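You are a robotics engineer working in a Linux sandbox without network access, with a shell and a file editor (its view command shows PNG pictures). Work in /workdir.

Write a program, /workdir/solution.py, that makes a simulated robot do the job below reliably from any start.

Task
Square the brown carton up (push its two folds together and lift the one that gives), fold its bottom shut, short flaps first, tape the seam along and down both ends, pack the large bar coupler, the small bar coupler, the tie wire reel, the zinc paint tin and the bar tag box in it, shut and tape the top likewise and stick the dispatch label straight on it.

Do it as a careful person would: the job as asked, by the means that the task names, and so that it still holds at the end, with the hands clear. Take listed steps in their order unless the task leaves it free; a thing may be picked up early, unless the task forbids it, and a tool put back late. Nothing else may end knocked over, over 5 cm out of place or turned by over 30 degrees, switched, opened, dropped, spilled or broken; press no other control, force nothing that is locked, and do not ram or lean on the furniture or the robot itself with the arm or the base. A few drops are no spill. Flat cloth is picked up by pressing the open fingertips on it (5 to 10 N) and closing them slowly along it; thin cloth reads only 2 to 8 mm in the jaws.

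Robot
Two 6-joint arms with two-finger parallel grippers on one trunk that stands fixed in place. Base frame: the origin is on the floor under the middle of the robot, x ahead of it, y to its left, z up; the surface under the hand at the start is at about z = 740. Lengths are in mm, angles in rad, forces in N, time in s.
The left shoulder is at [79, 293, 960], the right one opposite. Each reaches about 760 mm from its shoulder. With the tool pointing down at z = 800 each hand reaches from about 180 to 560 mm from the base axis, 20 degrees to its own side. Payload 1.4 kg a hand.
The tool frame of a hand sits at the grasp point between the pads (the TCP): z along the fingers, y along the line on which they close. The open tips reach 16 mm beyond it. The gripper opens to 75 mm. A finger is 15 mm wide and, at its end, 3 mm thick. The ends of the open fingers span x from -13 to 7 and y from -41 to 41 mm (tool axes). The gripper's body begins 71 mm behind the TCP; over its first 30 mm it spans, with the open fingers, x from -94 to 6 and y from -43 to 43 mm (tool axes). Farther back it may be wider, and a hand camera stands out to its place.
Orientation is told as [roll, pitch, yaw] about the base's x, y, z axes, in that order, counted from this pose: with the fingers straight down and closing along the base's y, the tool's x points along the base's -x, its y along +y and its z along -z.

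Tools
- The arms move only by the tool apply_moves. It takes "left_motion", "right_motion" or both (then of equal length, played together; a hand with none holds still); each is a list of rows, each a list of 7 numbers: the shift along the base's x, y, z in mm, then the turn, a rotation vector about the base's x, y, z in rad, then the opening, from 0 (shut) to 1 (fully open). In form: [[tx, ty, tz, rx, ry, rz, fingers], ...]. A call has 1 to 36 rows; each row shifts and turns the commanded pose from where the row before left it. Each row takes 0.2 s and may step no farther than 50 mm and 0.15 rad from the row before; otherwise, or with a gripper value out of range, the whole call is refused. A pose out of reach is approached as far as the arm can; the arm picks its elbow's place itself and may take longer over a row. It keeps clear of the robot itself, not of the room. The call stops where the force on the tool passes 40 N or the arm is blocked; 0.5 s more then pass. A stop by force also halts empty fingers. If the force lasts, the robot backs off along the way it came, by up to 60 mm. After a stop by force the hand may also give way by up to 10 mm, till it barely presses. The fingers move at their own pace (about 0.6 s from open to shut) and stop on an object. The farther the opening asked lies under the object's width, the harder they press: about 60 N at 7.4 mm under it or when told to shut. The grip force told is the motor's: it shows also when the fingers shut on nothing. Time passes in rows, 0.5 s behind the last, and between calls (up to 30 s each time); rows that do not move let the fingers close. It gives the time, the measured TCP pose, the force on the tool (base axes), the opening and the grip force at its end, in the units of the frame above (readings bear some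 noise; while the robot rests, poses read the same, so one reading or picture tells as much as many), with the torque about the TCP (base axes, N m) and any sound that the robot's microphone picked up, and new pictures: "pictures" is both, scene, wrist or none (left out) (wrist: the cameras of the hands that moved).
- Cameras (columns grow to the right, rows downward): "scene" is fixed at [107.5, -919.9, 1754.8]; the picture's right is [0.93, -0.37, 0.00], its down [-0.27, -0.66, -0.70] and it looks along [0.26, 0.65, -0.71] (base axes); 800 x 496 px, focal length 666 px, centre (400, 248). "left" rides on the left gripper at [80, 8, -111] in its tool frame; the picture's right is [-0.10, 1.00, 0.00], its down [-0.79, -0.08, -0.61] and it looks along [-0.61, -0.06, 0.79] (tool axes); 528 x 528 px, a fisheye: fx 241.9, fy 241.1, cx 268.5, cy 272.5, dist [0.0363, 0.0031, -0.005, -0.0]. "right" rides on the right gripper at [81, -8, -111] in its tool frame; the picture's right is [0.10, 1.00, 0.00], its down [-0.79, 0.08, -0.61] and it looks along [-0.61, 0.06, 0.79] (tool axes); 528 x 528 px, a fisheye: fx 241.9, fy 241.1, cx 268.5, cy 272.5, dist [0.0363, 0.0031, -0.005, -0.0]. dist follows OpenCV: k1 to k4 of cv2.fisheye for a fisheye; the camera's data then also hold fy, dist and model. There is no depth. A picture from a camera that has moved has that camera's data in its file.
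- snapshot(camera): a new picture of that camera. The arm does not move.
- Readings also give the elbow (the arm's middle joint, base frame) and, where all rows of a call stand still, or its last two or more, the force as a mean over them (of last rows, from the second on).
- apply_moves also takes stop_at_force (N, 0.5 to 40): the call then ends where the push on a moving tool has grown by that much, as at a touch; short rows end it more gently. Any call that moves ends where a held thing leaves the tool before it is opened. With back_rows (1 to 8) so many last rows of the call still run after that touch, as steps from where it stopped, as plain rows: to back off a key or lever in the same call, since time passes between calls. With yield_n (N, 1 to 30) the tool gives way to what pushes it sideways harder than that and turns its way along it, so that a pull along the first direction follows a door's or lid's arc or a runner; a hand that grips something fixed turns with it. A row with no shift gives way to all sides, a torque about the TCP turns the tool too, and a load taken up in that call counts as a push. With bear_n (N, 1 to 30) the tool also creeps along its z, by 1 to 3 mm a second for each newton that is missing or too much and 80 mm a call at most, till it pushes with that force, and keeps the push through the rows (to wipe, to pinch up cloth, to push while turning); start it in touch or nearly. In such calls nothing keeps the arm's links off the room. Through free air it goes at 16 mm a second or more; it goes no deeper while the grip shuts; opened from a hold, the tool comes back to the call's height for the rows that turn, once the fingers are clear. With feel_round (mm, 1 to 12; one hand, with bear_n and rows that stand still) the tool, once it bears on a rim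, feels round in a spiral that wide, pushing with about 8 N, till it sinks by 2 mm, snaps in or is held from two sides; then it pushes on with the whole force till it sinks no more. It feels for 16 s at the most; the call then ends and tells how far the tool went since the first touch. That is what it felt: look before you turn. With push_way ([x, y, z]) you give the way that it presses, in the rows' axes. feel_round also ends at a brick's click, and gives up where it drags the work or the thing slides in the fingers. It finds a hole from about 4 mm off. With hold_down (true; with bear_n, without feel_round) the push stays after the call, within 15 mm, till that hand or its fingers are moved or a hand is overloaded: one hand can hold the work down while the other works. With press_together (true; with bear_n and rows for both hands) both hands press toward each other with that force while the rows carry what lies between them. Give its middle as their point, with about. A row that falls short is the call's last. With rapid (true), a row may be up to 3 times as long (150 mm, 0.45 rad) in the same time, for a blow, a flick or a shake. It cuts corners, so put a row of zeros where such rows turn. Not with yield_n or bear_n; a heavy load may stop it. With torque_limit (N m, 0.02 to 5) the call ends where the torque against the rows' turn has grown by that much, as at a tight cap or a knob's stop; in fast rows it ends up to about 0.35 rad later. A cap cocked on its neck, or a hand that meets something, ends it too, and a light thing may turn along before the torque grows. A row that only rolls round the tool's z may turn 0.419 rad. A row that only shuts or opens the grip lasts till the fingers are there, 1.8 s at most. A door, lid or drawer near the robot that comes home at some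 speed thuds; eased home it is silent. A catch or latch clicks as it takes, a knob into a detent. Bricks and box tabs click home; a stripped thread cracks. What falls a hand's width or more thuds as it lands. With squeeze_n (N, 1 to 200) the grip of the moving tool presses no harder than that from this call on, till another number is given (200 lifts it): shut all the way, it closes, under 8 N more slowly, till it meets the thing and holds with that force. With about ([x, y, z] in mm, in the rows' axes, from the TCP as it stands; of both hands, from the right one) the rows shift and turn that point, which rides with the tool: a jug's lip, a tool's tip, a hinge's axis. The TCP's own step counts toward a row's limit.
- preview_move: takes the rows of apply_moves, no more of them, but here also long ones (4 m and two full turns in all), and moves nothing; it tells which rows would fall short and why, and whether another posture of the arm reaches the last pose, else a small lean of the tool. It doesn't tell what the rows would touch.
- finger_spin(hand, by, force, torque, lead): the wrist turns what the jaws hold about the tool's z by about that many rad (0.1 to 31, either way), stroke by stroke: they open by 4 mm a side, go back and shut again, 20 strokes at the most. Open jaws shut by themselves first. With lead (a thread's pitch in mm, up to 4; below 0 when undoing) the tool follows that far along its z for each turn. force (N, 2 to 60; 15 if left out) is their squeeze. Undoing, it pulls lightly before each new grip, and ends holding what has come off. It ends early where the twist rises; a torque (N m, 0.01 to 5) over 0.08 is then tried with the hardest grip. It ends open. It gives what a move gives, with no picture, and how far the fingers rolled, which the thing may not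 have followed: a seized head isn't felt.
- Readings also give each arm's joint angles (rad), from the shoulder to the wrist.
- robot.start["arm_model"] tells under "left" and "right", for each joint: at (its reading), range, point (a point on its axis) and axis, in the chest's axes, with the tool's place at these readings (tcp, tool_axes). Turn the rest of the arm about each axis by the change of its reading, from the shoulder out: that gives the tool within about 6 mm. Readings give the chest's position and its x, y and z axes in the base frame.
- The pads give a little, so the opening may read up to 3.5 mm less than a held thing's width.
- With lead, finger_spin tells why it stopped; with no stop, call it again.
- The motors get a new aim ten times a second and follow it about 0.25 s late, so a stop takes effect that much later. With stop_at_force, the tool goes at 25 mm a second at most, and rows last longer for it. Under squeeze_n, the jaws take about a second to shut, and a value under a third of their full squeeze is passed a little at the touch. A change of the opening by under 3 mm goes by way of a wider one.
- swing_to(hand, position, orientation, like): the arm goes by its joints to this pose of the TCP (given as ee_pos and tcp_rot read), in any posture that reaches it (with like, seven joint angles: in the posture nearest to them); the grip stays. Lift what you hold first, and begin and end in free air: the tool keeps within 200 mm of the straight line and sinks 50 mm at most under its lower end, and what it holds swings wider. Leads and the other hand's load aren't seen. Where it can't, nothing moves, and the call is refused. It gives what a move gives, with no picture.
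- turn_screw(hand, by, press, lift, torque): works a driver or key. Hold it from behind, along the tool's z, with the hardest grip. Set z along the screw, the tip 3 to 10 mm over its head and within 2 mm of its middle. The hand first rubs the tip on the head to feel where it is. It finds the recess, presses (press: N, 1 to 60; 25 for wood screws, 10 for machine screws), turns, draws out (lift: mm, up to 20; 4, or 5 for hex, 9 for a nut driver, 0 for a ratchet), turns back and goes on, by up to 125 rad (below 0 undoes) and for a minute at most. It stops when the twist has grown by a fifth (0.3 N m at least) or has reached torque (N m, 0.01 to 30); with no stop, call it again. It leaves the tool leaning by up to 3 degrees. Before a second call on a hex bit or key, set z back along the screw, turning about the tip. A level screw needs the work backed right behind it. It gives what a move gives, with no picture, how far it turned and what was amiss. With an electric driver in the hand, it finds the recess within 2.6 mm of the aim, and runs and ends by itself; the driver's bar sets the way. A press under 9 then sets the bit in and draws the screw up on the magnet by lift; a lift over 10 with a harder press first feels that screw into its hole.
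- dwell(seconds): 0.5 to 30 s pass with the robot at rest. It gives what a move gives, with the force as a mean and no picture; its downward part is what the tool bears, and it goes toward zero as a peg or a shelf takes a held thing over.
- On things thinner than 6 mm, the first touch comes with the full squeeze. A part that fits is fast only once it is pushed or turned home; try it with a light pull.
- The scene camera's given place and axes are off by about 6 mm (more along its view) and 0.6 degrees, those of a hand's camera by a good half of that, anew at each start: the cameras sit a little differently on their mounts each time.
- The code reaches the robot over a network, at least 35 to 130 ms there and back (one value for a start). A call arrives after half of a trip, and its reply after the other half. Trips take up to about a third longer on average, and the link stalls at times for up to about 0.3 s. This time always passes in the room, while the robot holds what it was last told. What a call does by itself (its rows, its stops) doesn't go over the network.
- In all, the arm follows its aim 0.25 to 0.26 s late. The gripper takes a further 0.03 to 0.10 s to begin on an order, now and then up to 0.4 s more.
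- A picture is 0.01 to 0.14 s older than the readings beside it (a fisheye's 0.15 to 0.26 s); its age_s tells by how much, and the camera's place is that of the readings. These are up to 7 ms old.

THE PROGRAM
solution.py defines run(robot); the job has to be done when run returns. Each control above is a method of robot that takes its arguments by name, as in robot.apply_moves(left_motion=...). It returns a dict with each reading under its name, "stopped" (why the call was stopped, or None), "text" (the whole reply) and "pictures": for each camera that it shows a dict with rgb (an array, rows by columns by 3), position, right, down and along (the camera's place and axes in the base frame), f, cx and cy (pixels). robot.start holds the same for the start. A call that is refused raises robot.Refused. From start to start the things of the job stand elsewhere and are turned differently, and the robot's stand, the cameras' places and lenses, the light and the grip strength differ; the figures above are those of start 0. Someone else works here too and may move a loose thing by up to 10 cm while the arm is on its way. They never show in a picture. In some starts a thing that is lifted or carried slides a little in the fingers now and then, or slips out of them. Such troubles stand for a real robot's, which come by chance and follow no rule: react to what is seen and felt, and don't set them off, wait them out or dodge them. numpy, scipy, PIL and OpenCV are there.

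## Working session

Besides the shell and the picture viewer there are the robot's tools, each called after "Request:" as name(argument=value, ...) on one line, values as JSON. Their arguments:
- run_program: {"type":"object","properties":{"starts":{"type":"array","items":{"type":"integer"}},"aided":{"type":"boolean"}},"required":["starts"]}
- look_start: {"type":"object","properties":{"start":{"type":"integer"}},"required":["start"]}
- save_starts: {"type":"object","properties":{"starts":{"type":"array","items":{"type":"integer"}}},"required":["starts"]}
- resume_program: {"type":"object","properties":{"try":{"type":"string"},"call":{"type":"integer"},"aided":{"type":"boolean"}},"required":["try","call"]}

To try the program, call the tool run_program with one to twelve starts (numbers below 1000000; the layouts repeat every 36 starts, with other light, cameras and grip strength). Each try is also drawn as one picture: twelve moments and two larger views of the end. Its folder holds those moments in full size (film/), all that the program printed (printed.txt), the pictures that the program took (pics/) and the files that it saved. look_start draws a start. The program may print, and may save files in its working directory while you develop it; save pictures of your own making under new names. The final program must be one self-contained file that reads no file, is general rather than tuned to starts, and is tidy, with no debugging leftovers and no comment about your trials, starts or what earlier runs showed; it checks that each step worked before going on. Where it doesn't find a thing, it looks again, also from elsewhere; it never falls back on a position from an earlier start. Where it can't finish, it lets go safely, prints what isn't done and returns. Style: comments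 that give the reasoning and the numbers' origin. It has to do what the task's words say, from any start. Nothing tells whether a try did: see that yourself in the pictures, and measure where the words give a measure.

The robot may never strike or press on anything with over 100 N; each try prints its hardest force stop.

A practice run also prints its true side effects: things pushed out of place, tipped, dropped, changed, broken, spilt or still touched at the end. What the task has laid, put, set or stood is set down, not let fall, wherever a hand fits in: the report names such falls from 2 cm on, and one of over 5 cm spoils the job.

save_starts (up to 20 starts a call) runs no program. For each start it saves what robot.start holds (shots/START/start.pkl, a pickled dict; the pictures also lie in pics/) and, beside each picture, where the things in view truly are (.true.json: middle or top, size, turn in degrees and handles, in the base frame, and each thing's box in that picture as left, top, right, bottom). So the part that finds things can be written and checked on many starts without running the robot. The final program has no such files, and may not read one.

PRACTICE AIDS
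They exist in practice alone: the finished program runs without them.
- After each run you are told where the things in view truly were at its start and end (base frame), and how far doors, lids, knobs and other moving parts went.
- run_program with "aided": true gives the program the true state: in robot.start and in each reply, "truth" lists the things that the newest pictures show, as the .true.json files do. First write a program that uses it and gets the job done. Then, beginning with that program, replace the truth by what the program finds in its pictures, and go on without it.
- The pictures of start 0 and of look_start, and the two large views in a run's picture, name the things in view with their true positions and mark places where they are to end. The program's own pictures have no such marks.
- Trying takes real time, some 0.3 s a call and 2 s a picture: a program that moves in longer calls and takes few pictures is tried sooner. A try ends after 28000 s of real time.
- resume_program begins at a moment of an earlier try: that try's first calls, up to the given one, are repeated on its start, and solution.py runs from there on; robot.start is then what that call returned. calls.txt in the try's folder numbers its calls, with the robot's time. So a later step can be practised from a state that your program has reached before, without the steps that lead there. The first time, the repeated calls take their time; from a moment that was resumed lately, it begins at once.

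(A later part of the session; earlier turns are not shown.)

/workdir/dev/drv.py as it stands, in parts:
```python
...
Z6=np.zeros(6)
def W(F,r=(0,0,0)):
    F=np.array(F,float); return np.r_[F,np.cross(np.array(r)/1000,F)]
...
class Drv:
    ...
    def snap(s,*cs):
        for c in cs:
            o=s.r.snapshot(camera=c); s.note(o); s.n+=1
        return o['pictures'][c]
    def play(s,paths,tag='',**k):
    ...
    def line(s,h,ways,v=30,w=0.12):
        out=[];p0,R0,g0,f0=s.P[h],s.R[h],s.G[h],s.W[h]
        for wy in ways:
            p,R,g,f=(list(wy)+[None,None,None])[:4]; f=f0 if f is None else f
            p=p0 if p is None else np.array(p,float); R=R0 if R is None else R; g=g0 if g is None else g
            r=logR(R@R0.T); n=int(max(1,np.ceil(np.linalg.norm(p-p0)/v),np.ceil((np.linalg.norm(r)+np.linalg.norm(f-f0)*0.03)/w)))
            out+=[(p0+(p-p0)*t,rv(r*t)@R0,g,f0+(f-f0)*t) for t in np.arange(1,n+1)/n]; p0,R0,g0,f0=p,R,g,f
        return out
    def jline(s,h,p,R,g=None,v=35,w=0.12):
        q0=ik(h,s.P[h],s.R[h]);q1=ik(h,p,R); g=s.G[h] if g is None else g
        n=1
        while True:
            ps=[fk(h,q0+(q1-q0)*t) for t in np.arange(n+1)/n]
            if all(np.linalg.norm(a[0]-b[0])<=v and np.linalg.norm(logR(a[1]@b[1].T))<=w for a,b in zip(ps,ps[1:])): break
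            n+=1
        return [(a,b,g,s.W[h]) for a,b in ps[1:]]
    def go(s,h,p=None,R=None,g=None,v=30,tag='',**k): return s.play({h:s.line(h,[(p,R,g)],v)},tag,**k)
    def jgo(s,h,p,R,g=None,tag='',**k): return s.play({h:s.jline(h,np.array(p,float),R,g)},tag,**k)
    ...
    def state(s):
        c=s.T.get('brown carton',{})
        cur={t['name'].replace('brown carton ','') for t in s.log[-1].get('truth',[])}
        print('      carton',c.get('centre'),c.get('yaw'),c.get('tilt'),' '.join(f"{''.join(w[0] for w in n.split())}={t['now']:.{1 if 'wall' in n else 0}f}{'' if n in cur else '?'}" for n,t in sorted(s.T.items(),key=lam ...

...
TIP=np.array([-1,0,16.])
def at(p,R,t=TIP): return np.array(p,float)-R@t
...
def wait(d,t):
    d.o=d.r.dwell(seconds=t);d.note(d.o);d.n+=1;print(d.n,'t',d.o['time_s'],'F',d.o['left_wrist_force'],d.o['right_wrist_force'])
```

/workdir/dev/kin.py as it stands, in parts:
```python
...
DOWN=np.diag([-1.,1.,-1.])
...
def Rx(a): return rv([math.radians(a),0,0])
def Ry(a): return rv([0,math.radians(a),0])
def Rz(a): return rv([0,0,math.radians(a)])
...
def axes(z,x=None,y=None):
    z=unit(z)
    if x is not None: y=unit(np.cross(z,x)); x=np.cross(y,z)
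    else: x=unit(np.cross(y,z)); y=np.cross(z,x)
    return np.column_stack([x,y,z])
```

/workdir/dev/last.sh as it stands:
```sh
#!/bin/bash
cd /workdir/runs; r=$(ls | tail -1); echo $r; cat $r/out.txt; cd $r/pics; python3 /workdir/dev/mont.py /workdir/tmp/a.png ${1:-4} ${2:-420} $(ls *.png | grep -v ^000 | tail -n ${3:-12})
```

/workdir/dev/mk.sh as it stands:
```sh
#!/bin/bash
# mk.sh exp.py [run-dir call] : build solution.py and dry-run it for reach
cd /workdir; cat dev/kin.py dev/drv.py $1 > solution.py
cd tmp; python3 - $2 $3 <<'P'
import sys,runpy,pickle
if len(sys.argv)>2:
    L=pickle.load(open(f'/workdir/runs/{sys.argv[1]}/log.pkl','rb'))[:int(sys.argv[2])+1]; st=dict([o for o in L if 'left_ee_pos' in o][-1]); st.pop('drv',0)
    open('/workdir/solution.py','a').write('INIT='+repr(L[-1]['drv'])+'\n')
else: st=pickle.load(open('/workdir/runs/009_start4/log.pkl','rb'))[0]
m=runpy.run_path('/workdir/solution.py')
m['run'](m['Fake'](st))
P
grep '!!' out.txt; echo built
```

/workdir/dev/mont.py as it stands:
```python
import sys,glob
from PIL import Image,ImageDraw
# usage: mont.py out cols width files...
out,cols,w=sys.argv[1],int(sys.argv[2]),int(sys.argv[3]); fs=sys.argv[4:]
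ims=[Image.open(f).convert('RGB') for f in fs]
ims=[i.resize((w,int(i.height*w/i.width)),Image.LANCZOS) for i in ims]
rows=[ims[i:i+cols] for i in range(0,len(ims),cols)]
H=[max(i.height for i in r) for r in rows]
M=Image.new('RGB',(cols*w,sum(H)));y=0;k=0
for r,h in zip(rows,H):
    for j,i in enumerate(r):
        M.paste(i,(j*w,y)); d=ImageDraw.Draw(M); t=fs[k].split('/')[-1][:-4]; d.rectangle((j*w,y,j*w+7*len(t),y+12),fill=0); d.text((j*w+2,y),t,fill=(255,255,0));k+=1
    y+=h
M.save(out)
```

Request:
resume_program(try="015_start4", call=34, aided=true)

```text
start 4: the program ran to its end; ended at 146 s after 18 calls; force stops 0; side effects: none; picture: runs/016_start4/film.png
truly, at the start (base frame, mm): brown carton middle [460.0, -145.0, 742.0], turned -90.0 degrees; large bar coupler middle [297.0, 89.0, 756.0], turned -177.0 degrees; brown carton inside top [415.0, -145.0, 828.0], turned -90.0 degrees; small bar coupler middle [340.0, 220.0, 753.0], turned -120.0 degrees; tie wire reel middle [488.0, 22.0, 755.0], turned 95.0 degrees; zinc paint tin middle [362.0, 138.0, 760.0], turned 86.0 degrees; bar tag box middle [444.0, 137.0, 755.0], turned 88.0 degrees; dispatch label middle [605.0, 70.0, 815.0], turned -90.0 degrees; brown carton left bottom flap middle [370.0, -110.0, 749.0], turned to 0.0 degrees (shut 90.0, open 0.0); brown carton front bottom flap middle [366.0, -145.0, 742.0], turned to 0.0 degrees (shut 90.0, open 0.0); brown carton left wall middle [460.0, -110.0, 749.0], turned to 2.0 degrees (shut 90.0, open 0.0); label feeder middle [631.0, 70.0, 777.0], turned -90.0 degrees; brown carton back bottom flap middle [366.0, -315.0, 752.0], turned to 0.0 degrees (shut 90.0, open 0.0); brown carton left top flap middle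 [550.0, -110.0, 749.0], turned to 0.0 degrees (shut 90.0, open 0.0); brown carton back wall middle [460.0, -315.0, 752.0], turned to 178.0 degrees (shut 90.0, open 0.0); brown carton front top flap middle [554.0, -145.0, 742.0], turned to 0.0 degrees (shut 90.0, open 0.0)
truly, at the end (base frame, mm): brown carton middle [463.0, -131.0, 742.0], turned -88.0 degrees; large bar coupler middle [297.0, 89.0, 756.0], turned -177.0 degrees; brown carton inside top [418.0, -133.0, 829.0], turned -88.0 degrees; small bar coupler middle [340.0, 220.0, 753.0], turned -120.0 degrees; tie wire reel middle [488.0, 22.0, 755.0], turned 95.0 degrees; zinc paint tin middle [362.0, 138.0, 760.0], turned 86.0 degrees; bar tag box middle [444.0, 137.0, 755.0], turned 88.0 degrees; dispatch label middle [605.0, 70.0, 815.0], turned -90.0 degrees; brown carton back bottom flap middle [376.0, -304.0, 753.0], turned to 0.6 degrees (shut 90.0, open 0.0); brown carton right bottom flap middle [382.0, -339.0, 746.0], turned to -0.2 degrees (shut 90.0, open 0.0); brown carton back wall middle [470.0, -300.0, 754.0], turned to 177.3 degrees (shut 90.0, open 0.0); brown carton front bottom flap middle [369.0, -135.0, 742.0], turned to 0.2 degrees (shut 90.0, open 0.0); brown carton left bottom flap middle [371.0, -99.0, 750.0], turned to 0.0 degrees (shut 90.0, open 0.0); brown carton back top flap middle [564.0, -296.0, 754.0], turned to 0.0 degrees (shut 90.0, open 0.0); brown carton left wall middle [461.0, -95.0, 750.0], turned to 2.7 degrees (shut 90.0, open 0.0); brown carton front top flap middle [556.0, -127.0, 742.0], turned to 0.3 degrees (shut 90.0, open 0.0)
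truly, parts that move: brown carton left bottom flap turns from 90 (shut) to 0 (open) degrees: 0 at the start, 0 to 0 on the way, 0 at the end; brown carton front bottom flap turns from 90 (shut) to 0 (open) degrees: 0 at the start, 0 to 0.2 on the way, 0.2 at the end; brown carton left wall turns from 90 (shut) to 0 (open) degrees: 2 at the start, 2 to 93.9 on the way, 2.7 at the end; brown carton back bottom flap turns from 90 (shut) to 0 (open) degrees: 0 at the start, 0 to 0.7 on the way, 0.6 at the end; brown carton left top flap turns from 90 (shut) to 0 (open) degrees: 0 at the start, 0 to 0 on the way, 0 at the end; brown carton back wall turns from 90 (shut) to 0 (open) degrees: 178 at the start, 86.1 to 178 on the way, 177.3 at the end; brown carton front top flap turns from 90 (shut) to 0 (open) degrees: 0 at the start, 0 to 0.3 on the way, 0.3 at the end; brown carton right bottom flap turns from 90 (shut) to 0 (open) degrees: -0 at the start, -0.2 to -0 on the way, -0.2 at the end
```

```bash
cd /workdir; bash dev/last.sh 3 500 3 | sed 's/  */ /g'
```

```text
016_start4
35 t99.1 r [ 432.4 -330.1 961.8] err [ 0. -0.1 -2.3] [-0.2 0.3 -0. ] F [-0.2, 0.8, -0.4] gap 0.0 37.3
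35 t99.1 l [382.2 150.4 897.5] err [ 2.2 0.4 -2.5] [0.1 0.1 0.1] F [1.9, -1.3, -0.6] gap 0.0 42.4
 carton [457.0, -135.0, 742.0] -87.0 0 bbf=0 fbf=0? lbf=0 rbf=-0 btf=0 ltf=0? rtf=-0 bw=152.9 lw=27.1
37 t 109.8 F [1.0, -0.6, 0.5] [0.0, -0.3, 0.4]
 carton [457.0, -135.0, 742.0] -87.0 0 bbf=0 fbf=0? lbf=0 rbf=-0 btf=0 ltf=0? rtf=-0 bw=152.9 lw=27.1
[ 464. -286. 823.] {'name': 'brown carton back bottom flap', 'centre': [370.0, -290.0, 823.0], 'handles': [[337.0, -331.0, 823.0]], 'moves': 'turns', 'axis': [0.04, -1.0, 0.0], 'pivot': [413.0, -288.0, 823.0], 'now': 0.0, 'shut_open': [90.0, 0.0]}
38 t111.6 r [ 348.3 -285.7 865.9] err [-2.8 2.3 -2.7] [0.3 0.1 0.1] F [0.8, -0.5, 0.5] gap 0.0 37.3
39 t113.0 a10 r [ 342.6 -286.6 830.8] err [-0.4 1.4 0.9] [ 0.3 -0.4 0. ] F [0.9, 0.0, 0.4] gap 0.0 37.1
 carton [458.0, -134.0, 742.0] -88.0 0 bbf=0 fbf=0 lbf=0 rbf=-0 btf=0 ltf=0? rtf=-0 bw=156.8 lw=23.2
40 t114.5 a-10 r [ 343.5 -287.2 850.2] err [-1.3 0.8 -2.2] [0.3 0.1 0.1] F [0.1, -0.4, -0.4] gap 0.0 37.3
 carton [458.0, -134.0, 742.0] -88.0 0 bbf=0 fbf=0 lbf=0 rbf=-0 btf=0 ltf=0? rtf=-0 bw=156.8 lw=23.2
41 t115.8 a30 r [ 349.3 -287.1 812.2] err [0.2 0.9 3.5] [ 0.2 -0.2 0.3] F [0.1, -0.5, 0.3] gap 0.0 37.8
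 carton [459.0, -133.0, 742.0] -88.0 0 bbf=1 fbf=0 lbf=0 rbf=-0 btf=0 ltf=0? rtf=-0 bw=163.3 lw=16.7
42 t117.3 a0 r [ 340.9 -287.3 839.1] err [-2. 0.7 -2.1] [0.2 0.2 0.3] F [-0.7, -0.1, -0.7] gap 0.0 36.7
 carton [459.0, -133.0, 742.0] -88.0 0 bbf=1 fbf=0 lbf=0 rbf=-0 btf=0 ltf=0? rtf=-0 bw=163.3 lw=16.7
43 t118.7 a60 r [ 368. -287.3 785.9] err [-3.1 0.7 1. ] [0.1 0.4 0.2] F [-2.3, -0.1, 0.6] gap 0.0 37.3
 carton [461.0, -131.0, 742.0] -88.0 0 bbf=1 fbf=0 lbf=0 rbf=-0 btf=0 ltf=0? rtf=-0 bw=172.4 lw=7.6
44 t120.1 a20 r [ 346.6 -287.3 817.7] err [ 1.5 0.7 -1.3] [ 0.2 -0.2 0.2] F [1.5, 1.0, -1.1] gap 0.0 37.2
 carton [461.0, -131.0, 742.0] -88.0 0 bbf=1 fbf=0 lbf=0 rbf=-0 btf=0 ltf=0? rtf=-0 bw=172.4 lw=7.6
!! margin a90 right -0.04820971360183268 [ 0.1 0.6 2.9 -1.4 1.6 0. ]
45 t123.4 a90 r [ 395.4 -288.1 770.5] err [ 1.8 -0.1 2.4] [-0.2 2.2 -0.1] F [-0.7, 0.3, 0.5] gap 0.0 37.0
 carton [463.0, -131.0, 742.0] -87.0 0 bbf=1 fbf=0 lbf=0 rbf=-0 btf=0 ltf=0? rtf=-0 bw=176.6 lw=3.4
46 t125.5 a50 r [ 354.2 -287.7 783.1] err [ 1.2 0.3 -0.2] [-0.1 2.4 0.1] F [-0.3, -0.9, 0.5] gap 0.0 36.8
 carton [463.0, -131.0, 742.0] -87.0 0 bbf=1 fbf=0 lbf=0 rbf=-0 btf=0 ltf=0? rtf=-0 bw=177.0 lw=3.0
47 t 141.1 F [-0.1, 0.3, -0.4] [-0.3, 0.0, -0.8]
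 carton [463.0, -131.0, 742.0] -87.0 0 bbf=1 fbf=0 lbf=0 rbf=-0 btf=0 ltf=0? rtf=-0 bw=177.0 lw=3.0
48 t143.1 a100 r [ 407.5 -286.6 770.6] err [2.4 1.4 1.5] [-0.1 2.3 -0.1] F [-0.1, -0.5, -1.2] gap 0.0 36.9
 carton [463.0, -131.0, 742.0] -87.0 0 bbf=1 fbf=0 lbf=0 rbf=-0 btf=0 ltf=0? rtf=-0 bw=177.0 lw=3.0
!! margin a40 right -0.011310214716066191 [ 0.1 0.4 3.1 -1.4 1.6 0. ]
49 t145.1 a40 r [ 347.3 -288.6 792.2] err [ 1.6 -0.6 0.8] [-0.1 2.3 0.1] F [0.1, 0.2, -2.4] gap 0.0 37.0
 carton [463.0, -131.0, 742.0] -88.0 0 bbf=1 fbf=0 lbf=0 rbf=-0 btf=0 ltf=0? rtf=-0 bw=177.3 lw=2.7
 carton [463.0, -131.0, 742.0] -88.0 0 bbf=1 fbf=0 lbf=0 rbf=-0 btf=0 ftf=0 ltf=0? rtf=-0? bw=177.3 lw=2.7
```

```bash
cd /workdir; cat > dev/p5.py <<'E'
def exp(d):
    V=axes([0.6,-0.75,-0.25],x=[-1,-0.8,0])
    H=np.array([407,-35,831.]);e1=Rz(5)@[-1,0,0];e2=Rz(5)@[0,-1,0]
    def fl(a,r=65): a=math.radians(a); return at(H+(r*math.cos(a)+3*math.sin(a))*e1+(r*math.sin(a)-3*math.cos(a))*e2,V)
    d.play({'right':d.line('right',[(None,None,0,W([0,1,-6],d.R['right']@TIP))],10)});d.snap('scene');d.state()
    d.play({'left':d.line('left',[(d.P['left']+[0,15,30],None,0,Z6),([380,40,860],),(fl(-30),V)],15)});d.snap('scene','left');d.state()
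    prev=-30
    for a in(15,-20,30,-10,60,-5,90,0,'w',90,'w',0,'w',115,0):
        if a=='w': wait(d,20);d.state();continue
        d.play({'left':d.line('left',[(fl(t),) for t in np.linspace(prev,a,7)[1:]])},tag=f'a{a}');prev=a;d.state()
    d.snap('left','right','scene');d.state()
    V=Ry(-25)@DOWN
    d.play({'right':d.line('right',[(at([455,-330,925],V),V,0,Z6),(at([440,-330,950],V),)],10)});d.snap('left','right','scene');d.state()
E
bash dev/mk.sh dev/p5.py 015_start4 34
```

```text
!! margin  left -0.11922413345776195 [ 0.6  0.8  2.7 -1.6  1.3  1.5]
!! margin a15 left -0.11486543091281232 [ 0.7  0.8  2.6 -1.5  1.4  1.5]
!! margin a-20 left -0.11198633813809344 [ 0.6  0.8  2.7 -1.6  1.3  1.5]
!! margin a30 left -0.09764198017053816 [ 0.8  0.8  2.5 -1.5  1.4  1.5]
!! margin a-10 left -0.09396230311837495 [ 0.7  0.8  2.7 -1.6  1.3  1.5]
!! margin a60 left -0.06188106202381394 [ 0.8  0.8  2.4 -1.4  1.4  1.5]
!! margin a-5 left -0.08148126264732358 [ 0.7  0.8  2.7 -1.6  1.4  1.5]
!! margin a90 left -0.030613647398990196 [ 0.7  0.8  2.3 -1.3  1.4  1.5]
!! margin a0 left -0.06706485643533067 [ 0.7  0.8  2.6 -1.6  1.4  1.5]
!! margin a90 left -0.015177326364995913 [ 0.7  0.8  2.3 -1.3  1.4  1.5]
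!! margin a0 left -0.06706485643533067 [ 0.7  0.8  2.6 -1.6  1.4  1.5]
!! margin a0 left -0.06706485643533067 [ 0.7  0.8  2.6 -1.6  1.4  1.5]
built
```

Request:
resume_program(try="015_start4", call=34, aided=true)

```text
start 4: the program ran to its end; ended at 188 s after 27 calls; force stops 0; side effects: none; picture: runs/017_start4/film.png
truly, at the start (base frame, mm): brown carton middle [460.0, -145.0, 742.0], turned -90.0 degrees; large bar coupler middle [297.0, 89.0, 756.0], turned -177.0 degrees; brown carton inside top [415.0, -145.0, 828.0], turned -90.0 degrees; small bar coupler middle [340.0, 220.0, 753.0], turned -120.0 degrees; tie wire reel middle [488.0, 22.0, 755.0], turned 95.0 degrees; zinc paint tin middle [362.0, 138.0, 760.0], turned 86.0 degrees; bar tag box middle [444.0, 137.0, 755.0], turned 88.0 degrees; dispatch label middle [605.0, 70.0, 815.0], turned -90.0 degrees; brown carton left bottom flap middle [370.0, -110.0, 749.0], turned to 0.0 degrees (shut 90.0, open 0.0); brown carton front bottom flap middle [366.0, -145.0, 742.0], turned to 0.0 degrees (shut 90.0, open 0.0); brown carton left wall middle [460.0, -110.0, 749.0], turned to 2.0 degrees (shut 90.0, open 0.0); label feeder middle [631.0, 70.0, 777.0], turned -90.0 degrees; brown carton back bottom flap middle [366.0, -315.0, 752.0], turned to 0.0 degrees (shut 90.0, open 0.0); brown carton left top flap middle [550.0, -110.0, 749.0], turned to 0.0 degrees (shut 90.0, open 0.0); brown carton back wall middle [460.0, -315.0, 752.0], turned to 178.0 degrees (shut 90.0, open 0.0); brown carton front top flap middle [554.0, -145.0, 742.0], turned to 0.0 degrees (shut 90.0, open 0.0)
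truly, at the end (base frame, mm): brown carton middle [528.0, -140.0, 744.0], turned -113.0 degrees; large bar coupler middle [297.0, 89.0, 756.0], turned -177.0 degrees; brown carton inside top [489.0, -124.0, 832.0], turned -113.0 degrees; small bar coupler middle [340.0, 220.0, 753.0], turned -120.0 degrees; tie wire reel middle [494.0, 31.0, 755.0], turned 104.0 degrees; zinc paint tin middle [362.0, 138.0, 760.0], turned 86.0 degrees; bar tag box middle [444.0, 137.0, 755.0], turned 88.0 degrees; dispatch label middle [605.0, 70.0, 815.0], turned -90.0 degrees; brown carton right wall middle [477.0, -269.0, 829.0], turned to 78.3 degrees (shut 90.0, open 0.0); brown carton left bottom flap middle [484.0, -29.0, 827.0], turned to 27.0 degrees (shut 90.0, open 0.0); brown carton right bottom flap middle [394.0, -235.0, 831.0], turned to -0.0 degrees (shut 90.0, open 0.0); brown carton front bottom flap middle [441.0, -104.0, 743.0], turned to -3.6 degrees (shut 90.0, open 0.0); brown carton back bottom flap middle [432.0, -137.0, 917.0], turned to -1.0 degrees (shut 90.0, open 0.0); brown carton back wall middle [519.0, -173.0, 914.0], turned to 101.7 degrees (shut 90.0, open 0.0); brown carton right top flap middle [560.0, -304.0, 826.0], turned to -0.0 degrees (shut 90.0, open 0.0); brown carton back top flap middle [605.0, -209.0, 912.0], turned to 0.0 degrees (shut 90.0, open 0.0)
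truly, parts that move: brown carton left bottom flap turns from 90 (shut) to 0 (open) degrees: 0 at the start, 0 to 56.5 on the way, 27 at the end; brown carton front bottom flap turns from 90 (shut) to 0 (open) degrees: 0 at the start, -3.6 to 0.6 on the way, -3.6 at the end; brown carton left wall turns from 90 (shut) to 0 (open) degrees: 2 at the start, 2 to 93.9 on the way, 82.1 at the end; brown carton back bottom flap turns from 90 (shut) to 0 (open) degrees: 0 at the start, -1.1 to 0 on the way, -1 at the end; brown carton left top flap turns from 90 (shut) to 0 (open) degrees: 0 at the start, 0 to 0 on the way, 0 at the end; brown carton back wall turns from 90 (shut) to 0 (open) degrees: 178 at the start, 86.1 to 178 on the way, 101.7 at the end; brown carton front top flap turns from 90 (shut) to 0 (open) degrees: 0 at the start, 0 to 0 on the way, 0 at the end; brown carton right wall turns from 90 (shut) to 0 (open) degrees: 93.9 at the start, 78.3 to 93.9 on the way, 78.3 at the end
```

```bash
cd /workdir; bash dev/last.sh 3 500 6 | sed 's/  */ /g'
```

```text
017_start4
35 t95.8 r [ 452.3 -272.5 919.5] err [ 2.3 1.9 -0.2] [-0.2 -0.5 0.4] F [0.9, -1.9, 3.6] gap 0.0 37.0
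 carton [465.0, -157.0, 743.0] -85.0 1 bbf=0 lbf=0 rbf=-0 ltf=0 rtf=-0 bw=86.4 lw=93.6 rw=93.6
!! margin left -0.11922413345776195 [ 0.6 0.8 2.7 -1.6 1.3 1.5]
 ** None {'left hand out of reach, approached as far as the arm can': 'row 20 (row 20: joint 4 at its end (1 is at the shoulder); short by 4.0 mm and 0.052 rad)'}
37 t100.6 l [341. 8.3 837.9] err [2.1 1.6 2.9] [ 2.8 0.2 -1.5] F [0.2, 0.0, 0.5] gap 0.0 41.7
 carton [464.0, -156.0, 742.0] -85.0 0 bbf=0 fbf=1? lbf=0 rbf=-0 btf=0 ltf=0? rtf=-0 bw=86.9 lw=93.1 rw=93.1
!! margin a15 left -0.0017099915440756952 [ 0.7 0.7 2.6 -1.4 1.4 1.5]
40 t102.8 a15 l [333.1 -38.4 834.7] err [-1.3 4.6 -0.3] [ 0. -0.1 0.2] F [-2.1, 2.9, -0.2] gap 0.0 42.5
 carton [464.0, -156.0, 742.0] -85.0 0 bbf=0 fbf=1 lbf=10 rbf=-0 btf=0? ltf=0? rtf=-0 bw=87.1 lw=92.9 rw=92.9
41 t104.7 a-20 l [333.5 -3.5 832.7] err [-1. 0.3 -2.3] [0.1 0.5 0.5] F [0.1, -0.4, -0.2] gap 0.0 42.2
 carton [464.0, -156.0, 742.0] -85.0 0 bbf=0 fbf=1? lbf=1 rbf=-0 btf=0 ltf=0? rtf=-0 bw=87.1 lw=92.9 rw=92.9
42 t106.5 a30 l [339. -54.5 834.3] err [-2.6 3.8 -0.8] [ 0.3 0.5 -0.4] F [-2.0, 4.1, 0.1] gap 0.0 42.4
 carton [464.0, -156.0, 742.0] -85.0 0 bbf=0 fbf=1 lbf=23 rbf=-0 btf=0? ltf=0? rtf=-0 bw=87.6 lw=92.4 rw=92.4
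43 t108.4 a-10 l [331.7 -14.8 833.5] err [-0.3 0.1 -1.6] [0. 0.6 0.4] F [0.2, 0.3, -2.0] gap 0.0 41.8
 carton [463.0, -156.0, 742.0] -85.0 0 bbf=0 fbf=1? lbf=8 rbf=-0 btf=0 ltf=0? rtf=-0 bw=87.6 lw=92.4 rw=92.4
44 t110.2 a60 l [361.4 -78.2 835.9] err [-5. 3. 0.9] [ 0.1 0.3 -0.4] F [-3.6, 5.1, 2.4] gap 0.0 42.4
 carton [464.0, -156.0, 742.0] -85.0 0 bbf=0 fbf=1 lbf=52 rbf=-0 btf=0? ltf=0? rtf=-0 bw=88.2 lw=91.8 rw=91.8
45 t112.0 a-5 l [332.3 -20.9 830.7] err [ 0.8 -0.4 -4.4] [0.2 0.8 0.5] F [0.3, -1.0, -0.3] gap 0.0 42.0
 carton [464.0, -156.0, 742.0] -85.0 0 bbf=0 fbf=1? lbf=24 rbf=-0 btf=0 ltf=0? rtf=-0 bw=88.2 lw=91.8 rw=91.8
46 t113.9 a90 l [396.3 -82.3 831.6] err [-2.9 6.2 -3.4] [0.5 1.1 0.5] F [-3.0, 4.7, 1.5] gap 0.0 42.1
 carton [487.0, -167.0, 742.0] -96.0 0 bbf=-1 fbf=1 lbf=56 rbf=-0 btf=0? ltf=0? rtf=-0 bw=86.8 lw=93.2 rw=93.2
47 t115.9 a0 l [332.3 -27.9 829.5] err [ 0.8 -1.7 -5.5] [0.3 0.8 0.4] F [-0.8, -0.2, 0.4] gap 0.0 42.3
 carton [484.0, -166.0, 742.0] -95.0 0 bbf=-1 fbf=1 lbf=27 rbf=-0 btf=0? ltf=0? rtf=-0 bw=86.9 lw=93.1 rw=93.1
48 t 136.5 F [-0.3, 0.1, -0.6] [0.5, -1.6, 1.7]
 carton [484.0, -165.0, 742.0] -95.0 0 bbf=-1 fbf=1 lbf=27 rbf=-0 btf=0? ltf=0? rtf=-0 bw=86.5 lw=93.5 rw=93.5
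49 t138.3 a90 l [396.9 -86.7 835.6] err [-2.3 1.8 0.6] [-0.2 0.3 0.1] F [-1.2, 1.0, 1.1] gap 0.0 42.3
 carton [516.0, -138.0, 742.0] -108.0 1 bbf=-1 fbf=-2 lbf=28 rbf=-0 btf=0 ltf=0? rtf=-0 bw=97.5 lw=82.5 rw=82.5
50 t 158.9 F [-0.1, -0.7, 1.0] [-0.2, -1.5, 4.2]
 carton [516.0, -138.0, 742.0] -108.0 1 bbf=-1 fbf=-1 lbf=27 rbf=-0 btf=0 ltf=0? rtf=-0 bw=97.2 lw=82.8 rw=82.8
51 t160.8 a0 l [331.8 -24.6 830.7] err [ 0.3 1.6 -4.3] [0.2 0.7 0.5] F [0.4, -0.6, 0.5] gap 0.0 42.4
 carton [516.0, -138.0, 742.0] -108.0 1 bbf=-1 fbf=-1 lbf=27 rbf=-0 btf=0 ltf=0? rtf=-0 bw=97.2 lw=82.8 rw=82.8
52 t 181.4 F [-0.1, -0.1, -0.6] [-0.3, -0.6, 4.1]
 carton [516.0, -138.0, 742.0] -108.0 0 bbf=-1 fbf=-1 lbf=27 rbf=-0 btf=0 ltf=0? rtf=-0 bw=97.0 lw=83.0 rw=83.0
53 t183.2 a115 l [421.5 -83.5 835.8] err [-5. -2.1 0.8] [-0.1 0.5 0.1] F [-1.0, 0.7, 0.9] gap 0.0 42.6
 carton [528.0, -140.0, 742.0] -113.0 1 bbf=-1 fbf=-2 lbf=27 rbf=-0 btf=0 ltf=0? rtf=-0 bw=97.9 lw=82.1 rw=82.1
54 t185.0 a0 l [330.9 -22.7 831.2] err [-0.6 3.5 -3.8] [0.3 0.8 0.5] F [-0.3, -0.3, -0.4] gap 0.0 42.2
 carton [528.0, -140.0, 742.0] -113.0 1 bbf=-1 fbf=-2 lbf=27 rbf=-0 btf=0 ltf=0? rtf=-0 bw=97.9 lw=82.1 rw=82.1
 carton [528.0, -140.0, 742.0] -113.0 1 bbf=-1 fbf=-2 lbf=27 rbf=-0 btf=0 ltf=0? rtf=-0 bw=97.9 lw=82.1? rw=82.1
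58 t187.8 r [ 431.7 -329.5 959.1] err [-0.6 0.5 -5. ] [-0.3 0.1 -0.1] F [-0.6, 0.7, 0.2] gap 0.0 37.3
 carton [528.0, -140.0, 744.0] -113.0 1 bbf=-1 fbf=-4 lbf=27 rbf=-0 btf=0 ltf=0? rtf=-0 bw=101.7 lw=82.1? rw=78.3
```

```bash
cd /workdir
cat > dev/p6.py <<'E'
def exp(d):
    G=Rz(-158)@DOWN
    RL=axes([0.2,-1,-0.05],x=[0,0,-1]);RL=Rz(-70)@Ry(-50)@DOWN
    d.play({'right':d.jline('right',np.array([464,-595,860.]),G,.7),'left':d.jline('left',np.array([380,0,900.]),RL,1)});d.snap('right')
    d.go('right',[464,-595,760],v=15);d.snap('right');print(d.T.get('red tape gun'))
    d.go('right',g=0);wait(d,1);print(d.o['right_ft_torque']);d.snap('right');print(d.T.get('red tape gun'))
    d.go('right',[464,-595,850],v=10);wait(d,1);print(d.o['right_ft_torque']);d.snap('right');print(d.T.get('red tape gun'))
    N=Ry(-90)@DOWN
    d.jgo('right',[500,-450,1030],Rx(-70)@N);d.snap('right');print(d.o['right_ft_torque'],d.T.get('red tape gun'))
    d.jgo('right',[470,-330,1030],N);d.snap('right','left','scene');print(d.o['right_ft_torque'],d.T.get('red tape gun'))
    print(d.T.keys())
E
bash dev/mk.sh dev/p6.py
```

```text
built
```

Request:
run_program(starts=[4], aided=true)

```text
start 4: the program ran to its end; ended at 26 s after 16 calls; force stops 0; side effects: wk gun is still touched; picture: runs/018_start4/film.png
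truly, at the start (base frame, mm): brown carton middle [460.0, -145.0, 742.0], turned -90.0 degrees; large bar coupler middle [297.0, 89.0, 756.0], turned -177.0 degrees; brown carton inside top [415.0, -145.0, 828.0], turned -90.0 degrees; small bar coupler middle [340.0, 220.0, 753.0], turned -120.0 degrees; tie wire reel middle [488.0, 22.0, 755.0], turned 95.0 degrees; zinc paint tin middle [362.0, 138.0, 760.0], turned 86.0 degrees; bar tag box middle [444.0, 137.0, 755.0], turned 88.0 degrees; dispatch label middle [605.0, 70.0, 815.0], turned -90.0 degrees; brown carton left bottom flap middle [370.0, -110.0, 749.0], turned to 0.0 degrees (shut 90.0, open 0.0); brown carton front bottom flap middle [366.0, -145.0, 742.0], turned to 0.0 degrees (shut 90.0, open 0.0); brown carton left wall middle [460.0, -110.0, 749.0], turned to 2.0 degrees (shut 90.0, open 0.0); label feeder middle [631.0, 70.0, 777.0], turned -90.0 degrees; brown carton back bottom flap middle [366.0, -315.0, 752.0], turned to 0.0 degrees (shut 90.0, open 0.0); brown carton left top flap middle [550.0, -110.0, 749.0], turned to 0.0 degrees (shut 90.0, open 0.0); brown carton back wall middle [460.0, -315.0, 752.0], turned to 178.0 degrees (shut 90.0, open 0.0); brown carton front top flap middle [554.0, -145.0, 742.0], turned to 0.0 degrees (shut 90.0, open 0.0)
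truly, at the end (base frame, mm): brown carton middle [460.0, -145.0, 742.0], turned -90.0 degrees; large bar coupler middle [297.0, 89.0, 756.0], turned -177.0 degrees; brown carton inside top [415.0, -145.0, 829.0], turned -90.0 degrees; small bar coupler middle [340.0, 220.0, 753.0], turned -120.0 degrees; tie wire reel middle [488.0, 22.0, 755.0], turned 95.0 degrees; zinc paint tin middle [362.0, 138.0, 760.0], turned 86.0 degrees; bar tag box middle [444.0, 137.0, 755.0], turned 88.0 degrees; dispatch label middle [605.0, 70.0, 815.0], turned -90.0 degrees; red tape gun middle [444.0, -347.0, 952.0], turned 169.0 degrees; brown carton left bottom flap middle [370.0, -110.0, 749.0], turned to 0.0 degrees (shut 90.0, open 0.0); brown carton left wall middle [460.0, -110.0, 749.0], turned to 2.0 degrees (shut 90.0, open 0.0); brown carton front bottom flap middle [366.0, -145.0, 742.0], turned to -0.0 degrees (shut 90.0, open 0.0); brown carton back wall middle [460.0, -315.0, 752.0], turned to 178.0 degrees (shut 90.0, open 0.0); brown carton left top flap middle [550.0, -110.0, 749.0], turned to 0.0 degrees (shut 90.0, open 0.0); brown carton back bottom flap middle [366.0, -315.0, 752.0], turned to 0.0 degrees (shut 90.0, open 0.0); brown carton back top flap middle [554.0, -315.0, 752.0], turned to 0.0 degrees (shut 90.0, open 0.0)
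truly, parts that move: brown carton left bottom flap turns from 90 (shut) to 0 (open) degrees: 0 at the start, 0 to 0 on the way, 0 at the end; brown carton front bottom flap turns from 90 (shut) to 0 (open) degrees: 0 at the start, 0 to 0 on the way, -0 at the end; brown carton left wall turns from 90 (shut) to 0 (open) degrees: 2 at the start, 2 to 2 on the way, 2 at the end; brown carton back bottom flap turns from 90 (shut) to 0 (open) degrees: 0 at the start, 0 to 0 on the way, 0 at the end; brown carton left top flap turns from 90 (shut) to 0 (open) degrees: 0 at the start, 0 to 0 on the way, 0 at the end; brown carton back wall turns from 90 (shut) to 0 (open) degrees: 178 at the start, 178 to 178 on the way, 178 at the end; brown carton front top flap turns from 90 (shut) to 0 (open) degrees: 0 at the start, 0 to 0 on the way, -0 at the end; brown carton right wall turns from 90 (shut) to 0 (open) degrees: 2 at the start, 2 to 2 on the way, 2 at the end
```

```bash
cd /workdir; bash dev/last.sh 4 450 8 | sed 's/  */ /g'
```

```text
018_start4
1 t5.3 r [ 462.9 -591.3 860.5] err [-1.1 3.7 0.5] [-0.2 0.1 0.2] F [-1.2, 1.7, 0.4] gap 53.1 0.2
1 t5.3 l [381.3 1.2 897.5] err [ 1.3 1.2 -2.5] [0.5 0.4 0.7] F [-0.1, 0.3, 0.5] gap 75.0 0.1
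3 t7.5 r [ 464.6 -596.2 763.1] err [ 0.6 -1.2 3.1] [-0.3 -0.1 -0. ] F [1.3, -0.9, -0.1] gap 53.1 0.1
{'name': 'red tape gun', 'centre': [504.0, -571.0, 769.0], 'size': [307.0, 125.0, 58.0], 'yaw': 10.0, 'tilt': 0, 'foot_top_z': [740.0, 798.0], 'handles': [[415.0, -604.0, 769.0]]}
5 t8.6 r [ 465.4 -597.6 762.2] err [ 1.4 -2.6 2.2] [-0.8 -0.2 0.1] F [0.3, -0.4, 0.7] gap 21.9 55.2
6 t 10.2 F [0.1, 0.0, -0.3] [0.8, -0.3, 1.0]
[0.03, 0.27, 0.0]
{'name': 'red tape gun', 'centre': [498.0, -566.0, 770.0], 'size': [307.0, 125.0, 58.0], 'yaw': 22.0, 'tilt': 1, 'foot_top_z': [739.0, 800.0], 'handles': [[417.0, -617.0, 769.0]]}
8 t12.8 r [ 455.5 -590.9 826.9] err [ -8.5 4.1 -23.1] [ 0.9 3.5 -0.1] F [-0.2, 0.1, -4.4] gap 21.9 55.0
9 t 14.4 F [-0.2, -1.1, 0.3] [0.4, -0.7, -3.5]
[-0.14, 0.2, 0.01]
{'name': 'red tape gun', 'centre': [487.0, -561.0, 833.0], 'size': [307.0, 125.0, 58.0], 'yaw': 22.0, 'tilt': 3, 'foot_top_z': [795.0, 870.0], 'handles': [[407.0, -612.0, 836.0]]}
11 t22.3 r [ 493.2 -449.9 980.2] err [ -6.8 0.1 -49.8] [ 5.9 8.1 -0.4] F [1.0, 0.0, -4.0] gap 21.9 54.7
[0.3, 0.01, -0.06] {'name': 'red tape gun', 'centre': [480.0, -495.0, 978.0], 'size': [307.0, 125.0, 58.0], 'yaw': -98.0, 'tilt': 81, 'foot_top_z': [851.0, 1106.0], 'handles': [[489.0, -404.0, 1004.0]]}
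13 t25.4 r [ 461.8 -329.9 991.2] err [ -8.2 0.1 -38.8] [1.3 7.2 0.2] F [-1.2, 0.2, -4.2] gap 21.9 55.0
[0.03, -0.13, -0.01] {'name': 'red tape gun', 'centre': [444.0, -347.0, 952.0], 'size': [307.0, 125.0, 58.0], 'yaw': 169.0, 'tilt': 79, 'foot_top_z': [794.0, 1111.0], 'handles': [[461.0, -333.0, 1045.0]]}
dict_keys(['brown carton', 'large bar coupler', 'inside', 'small bar coupler', 'tie wire reel', 'zinc paint tin', 'bar tag box', 'dispatch label', 'left bottom flap', 'front bottom flap', 'left wall', 'label feeder', 'back bottom flap', 'left top flap', 'back wall', 'front top flap', 'red tape gun', 'right wall', 'right top flap', 'right bottom flap', 'back top flap'])
```

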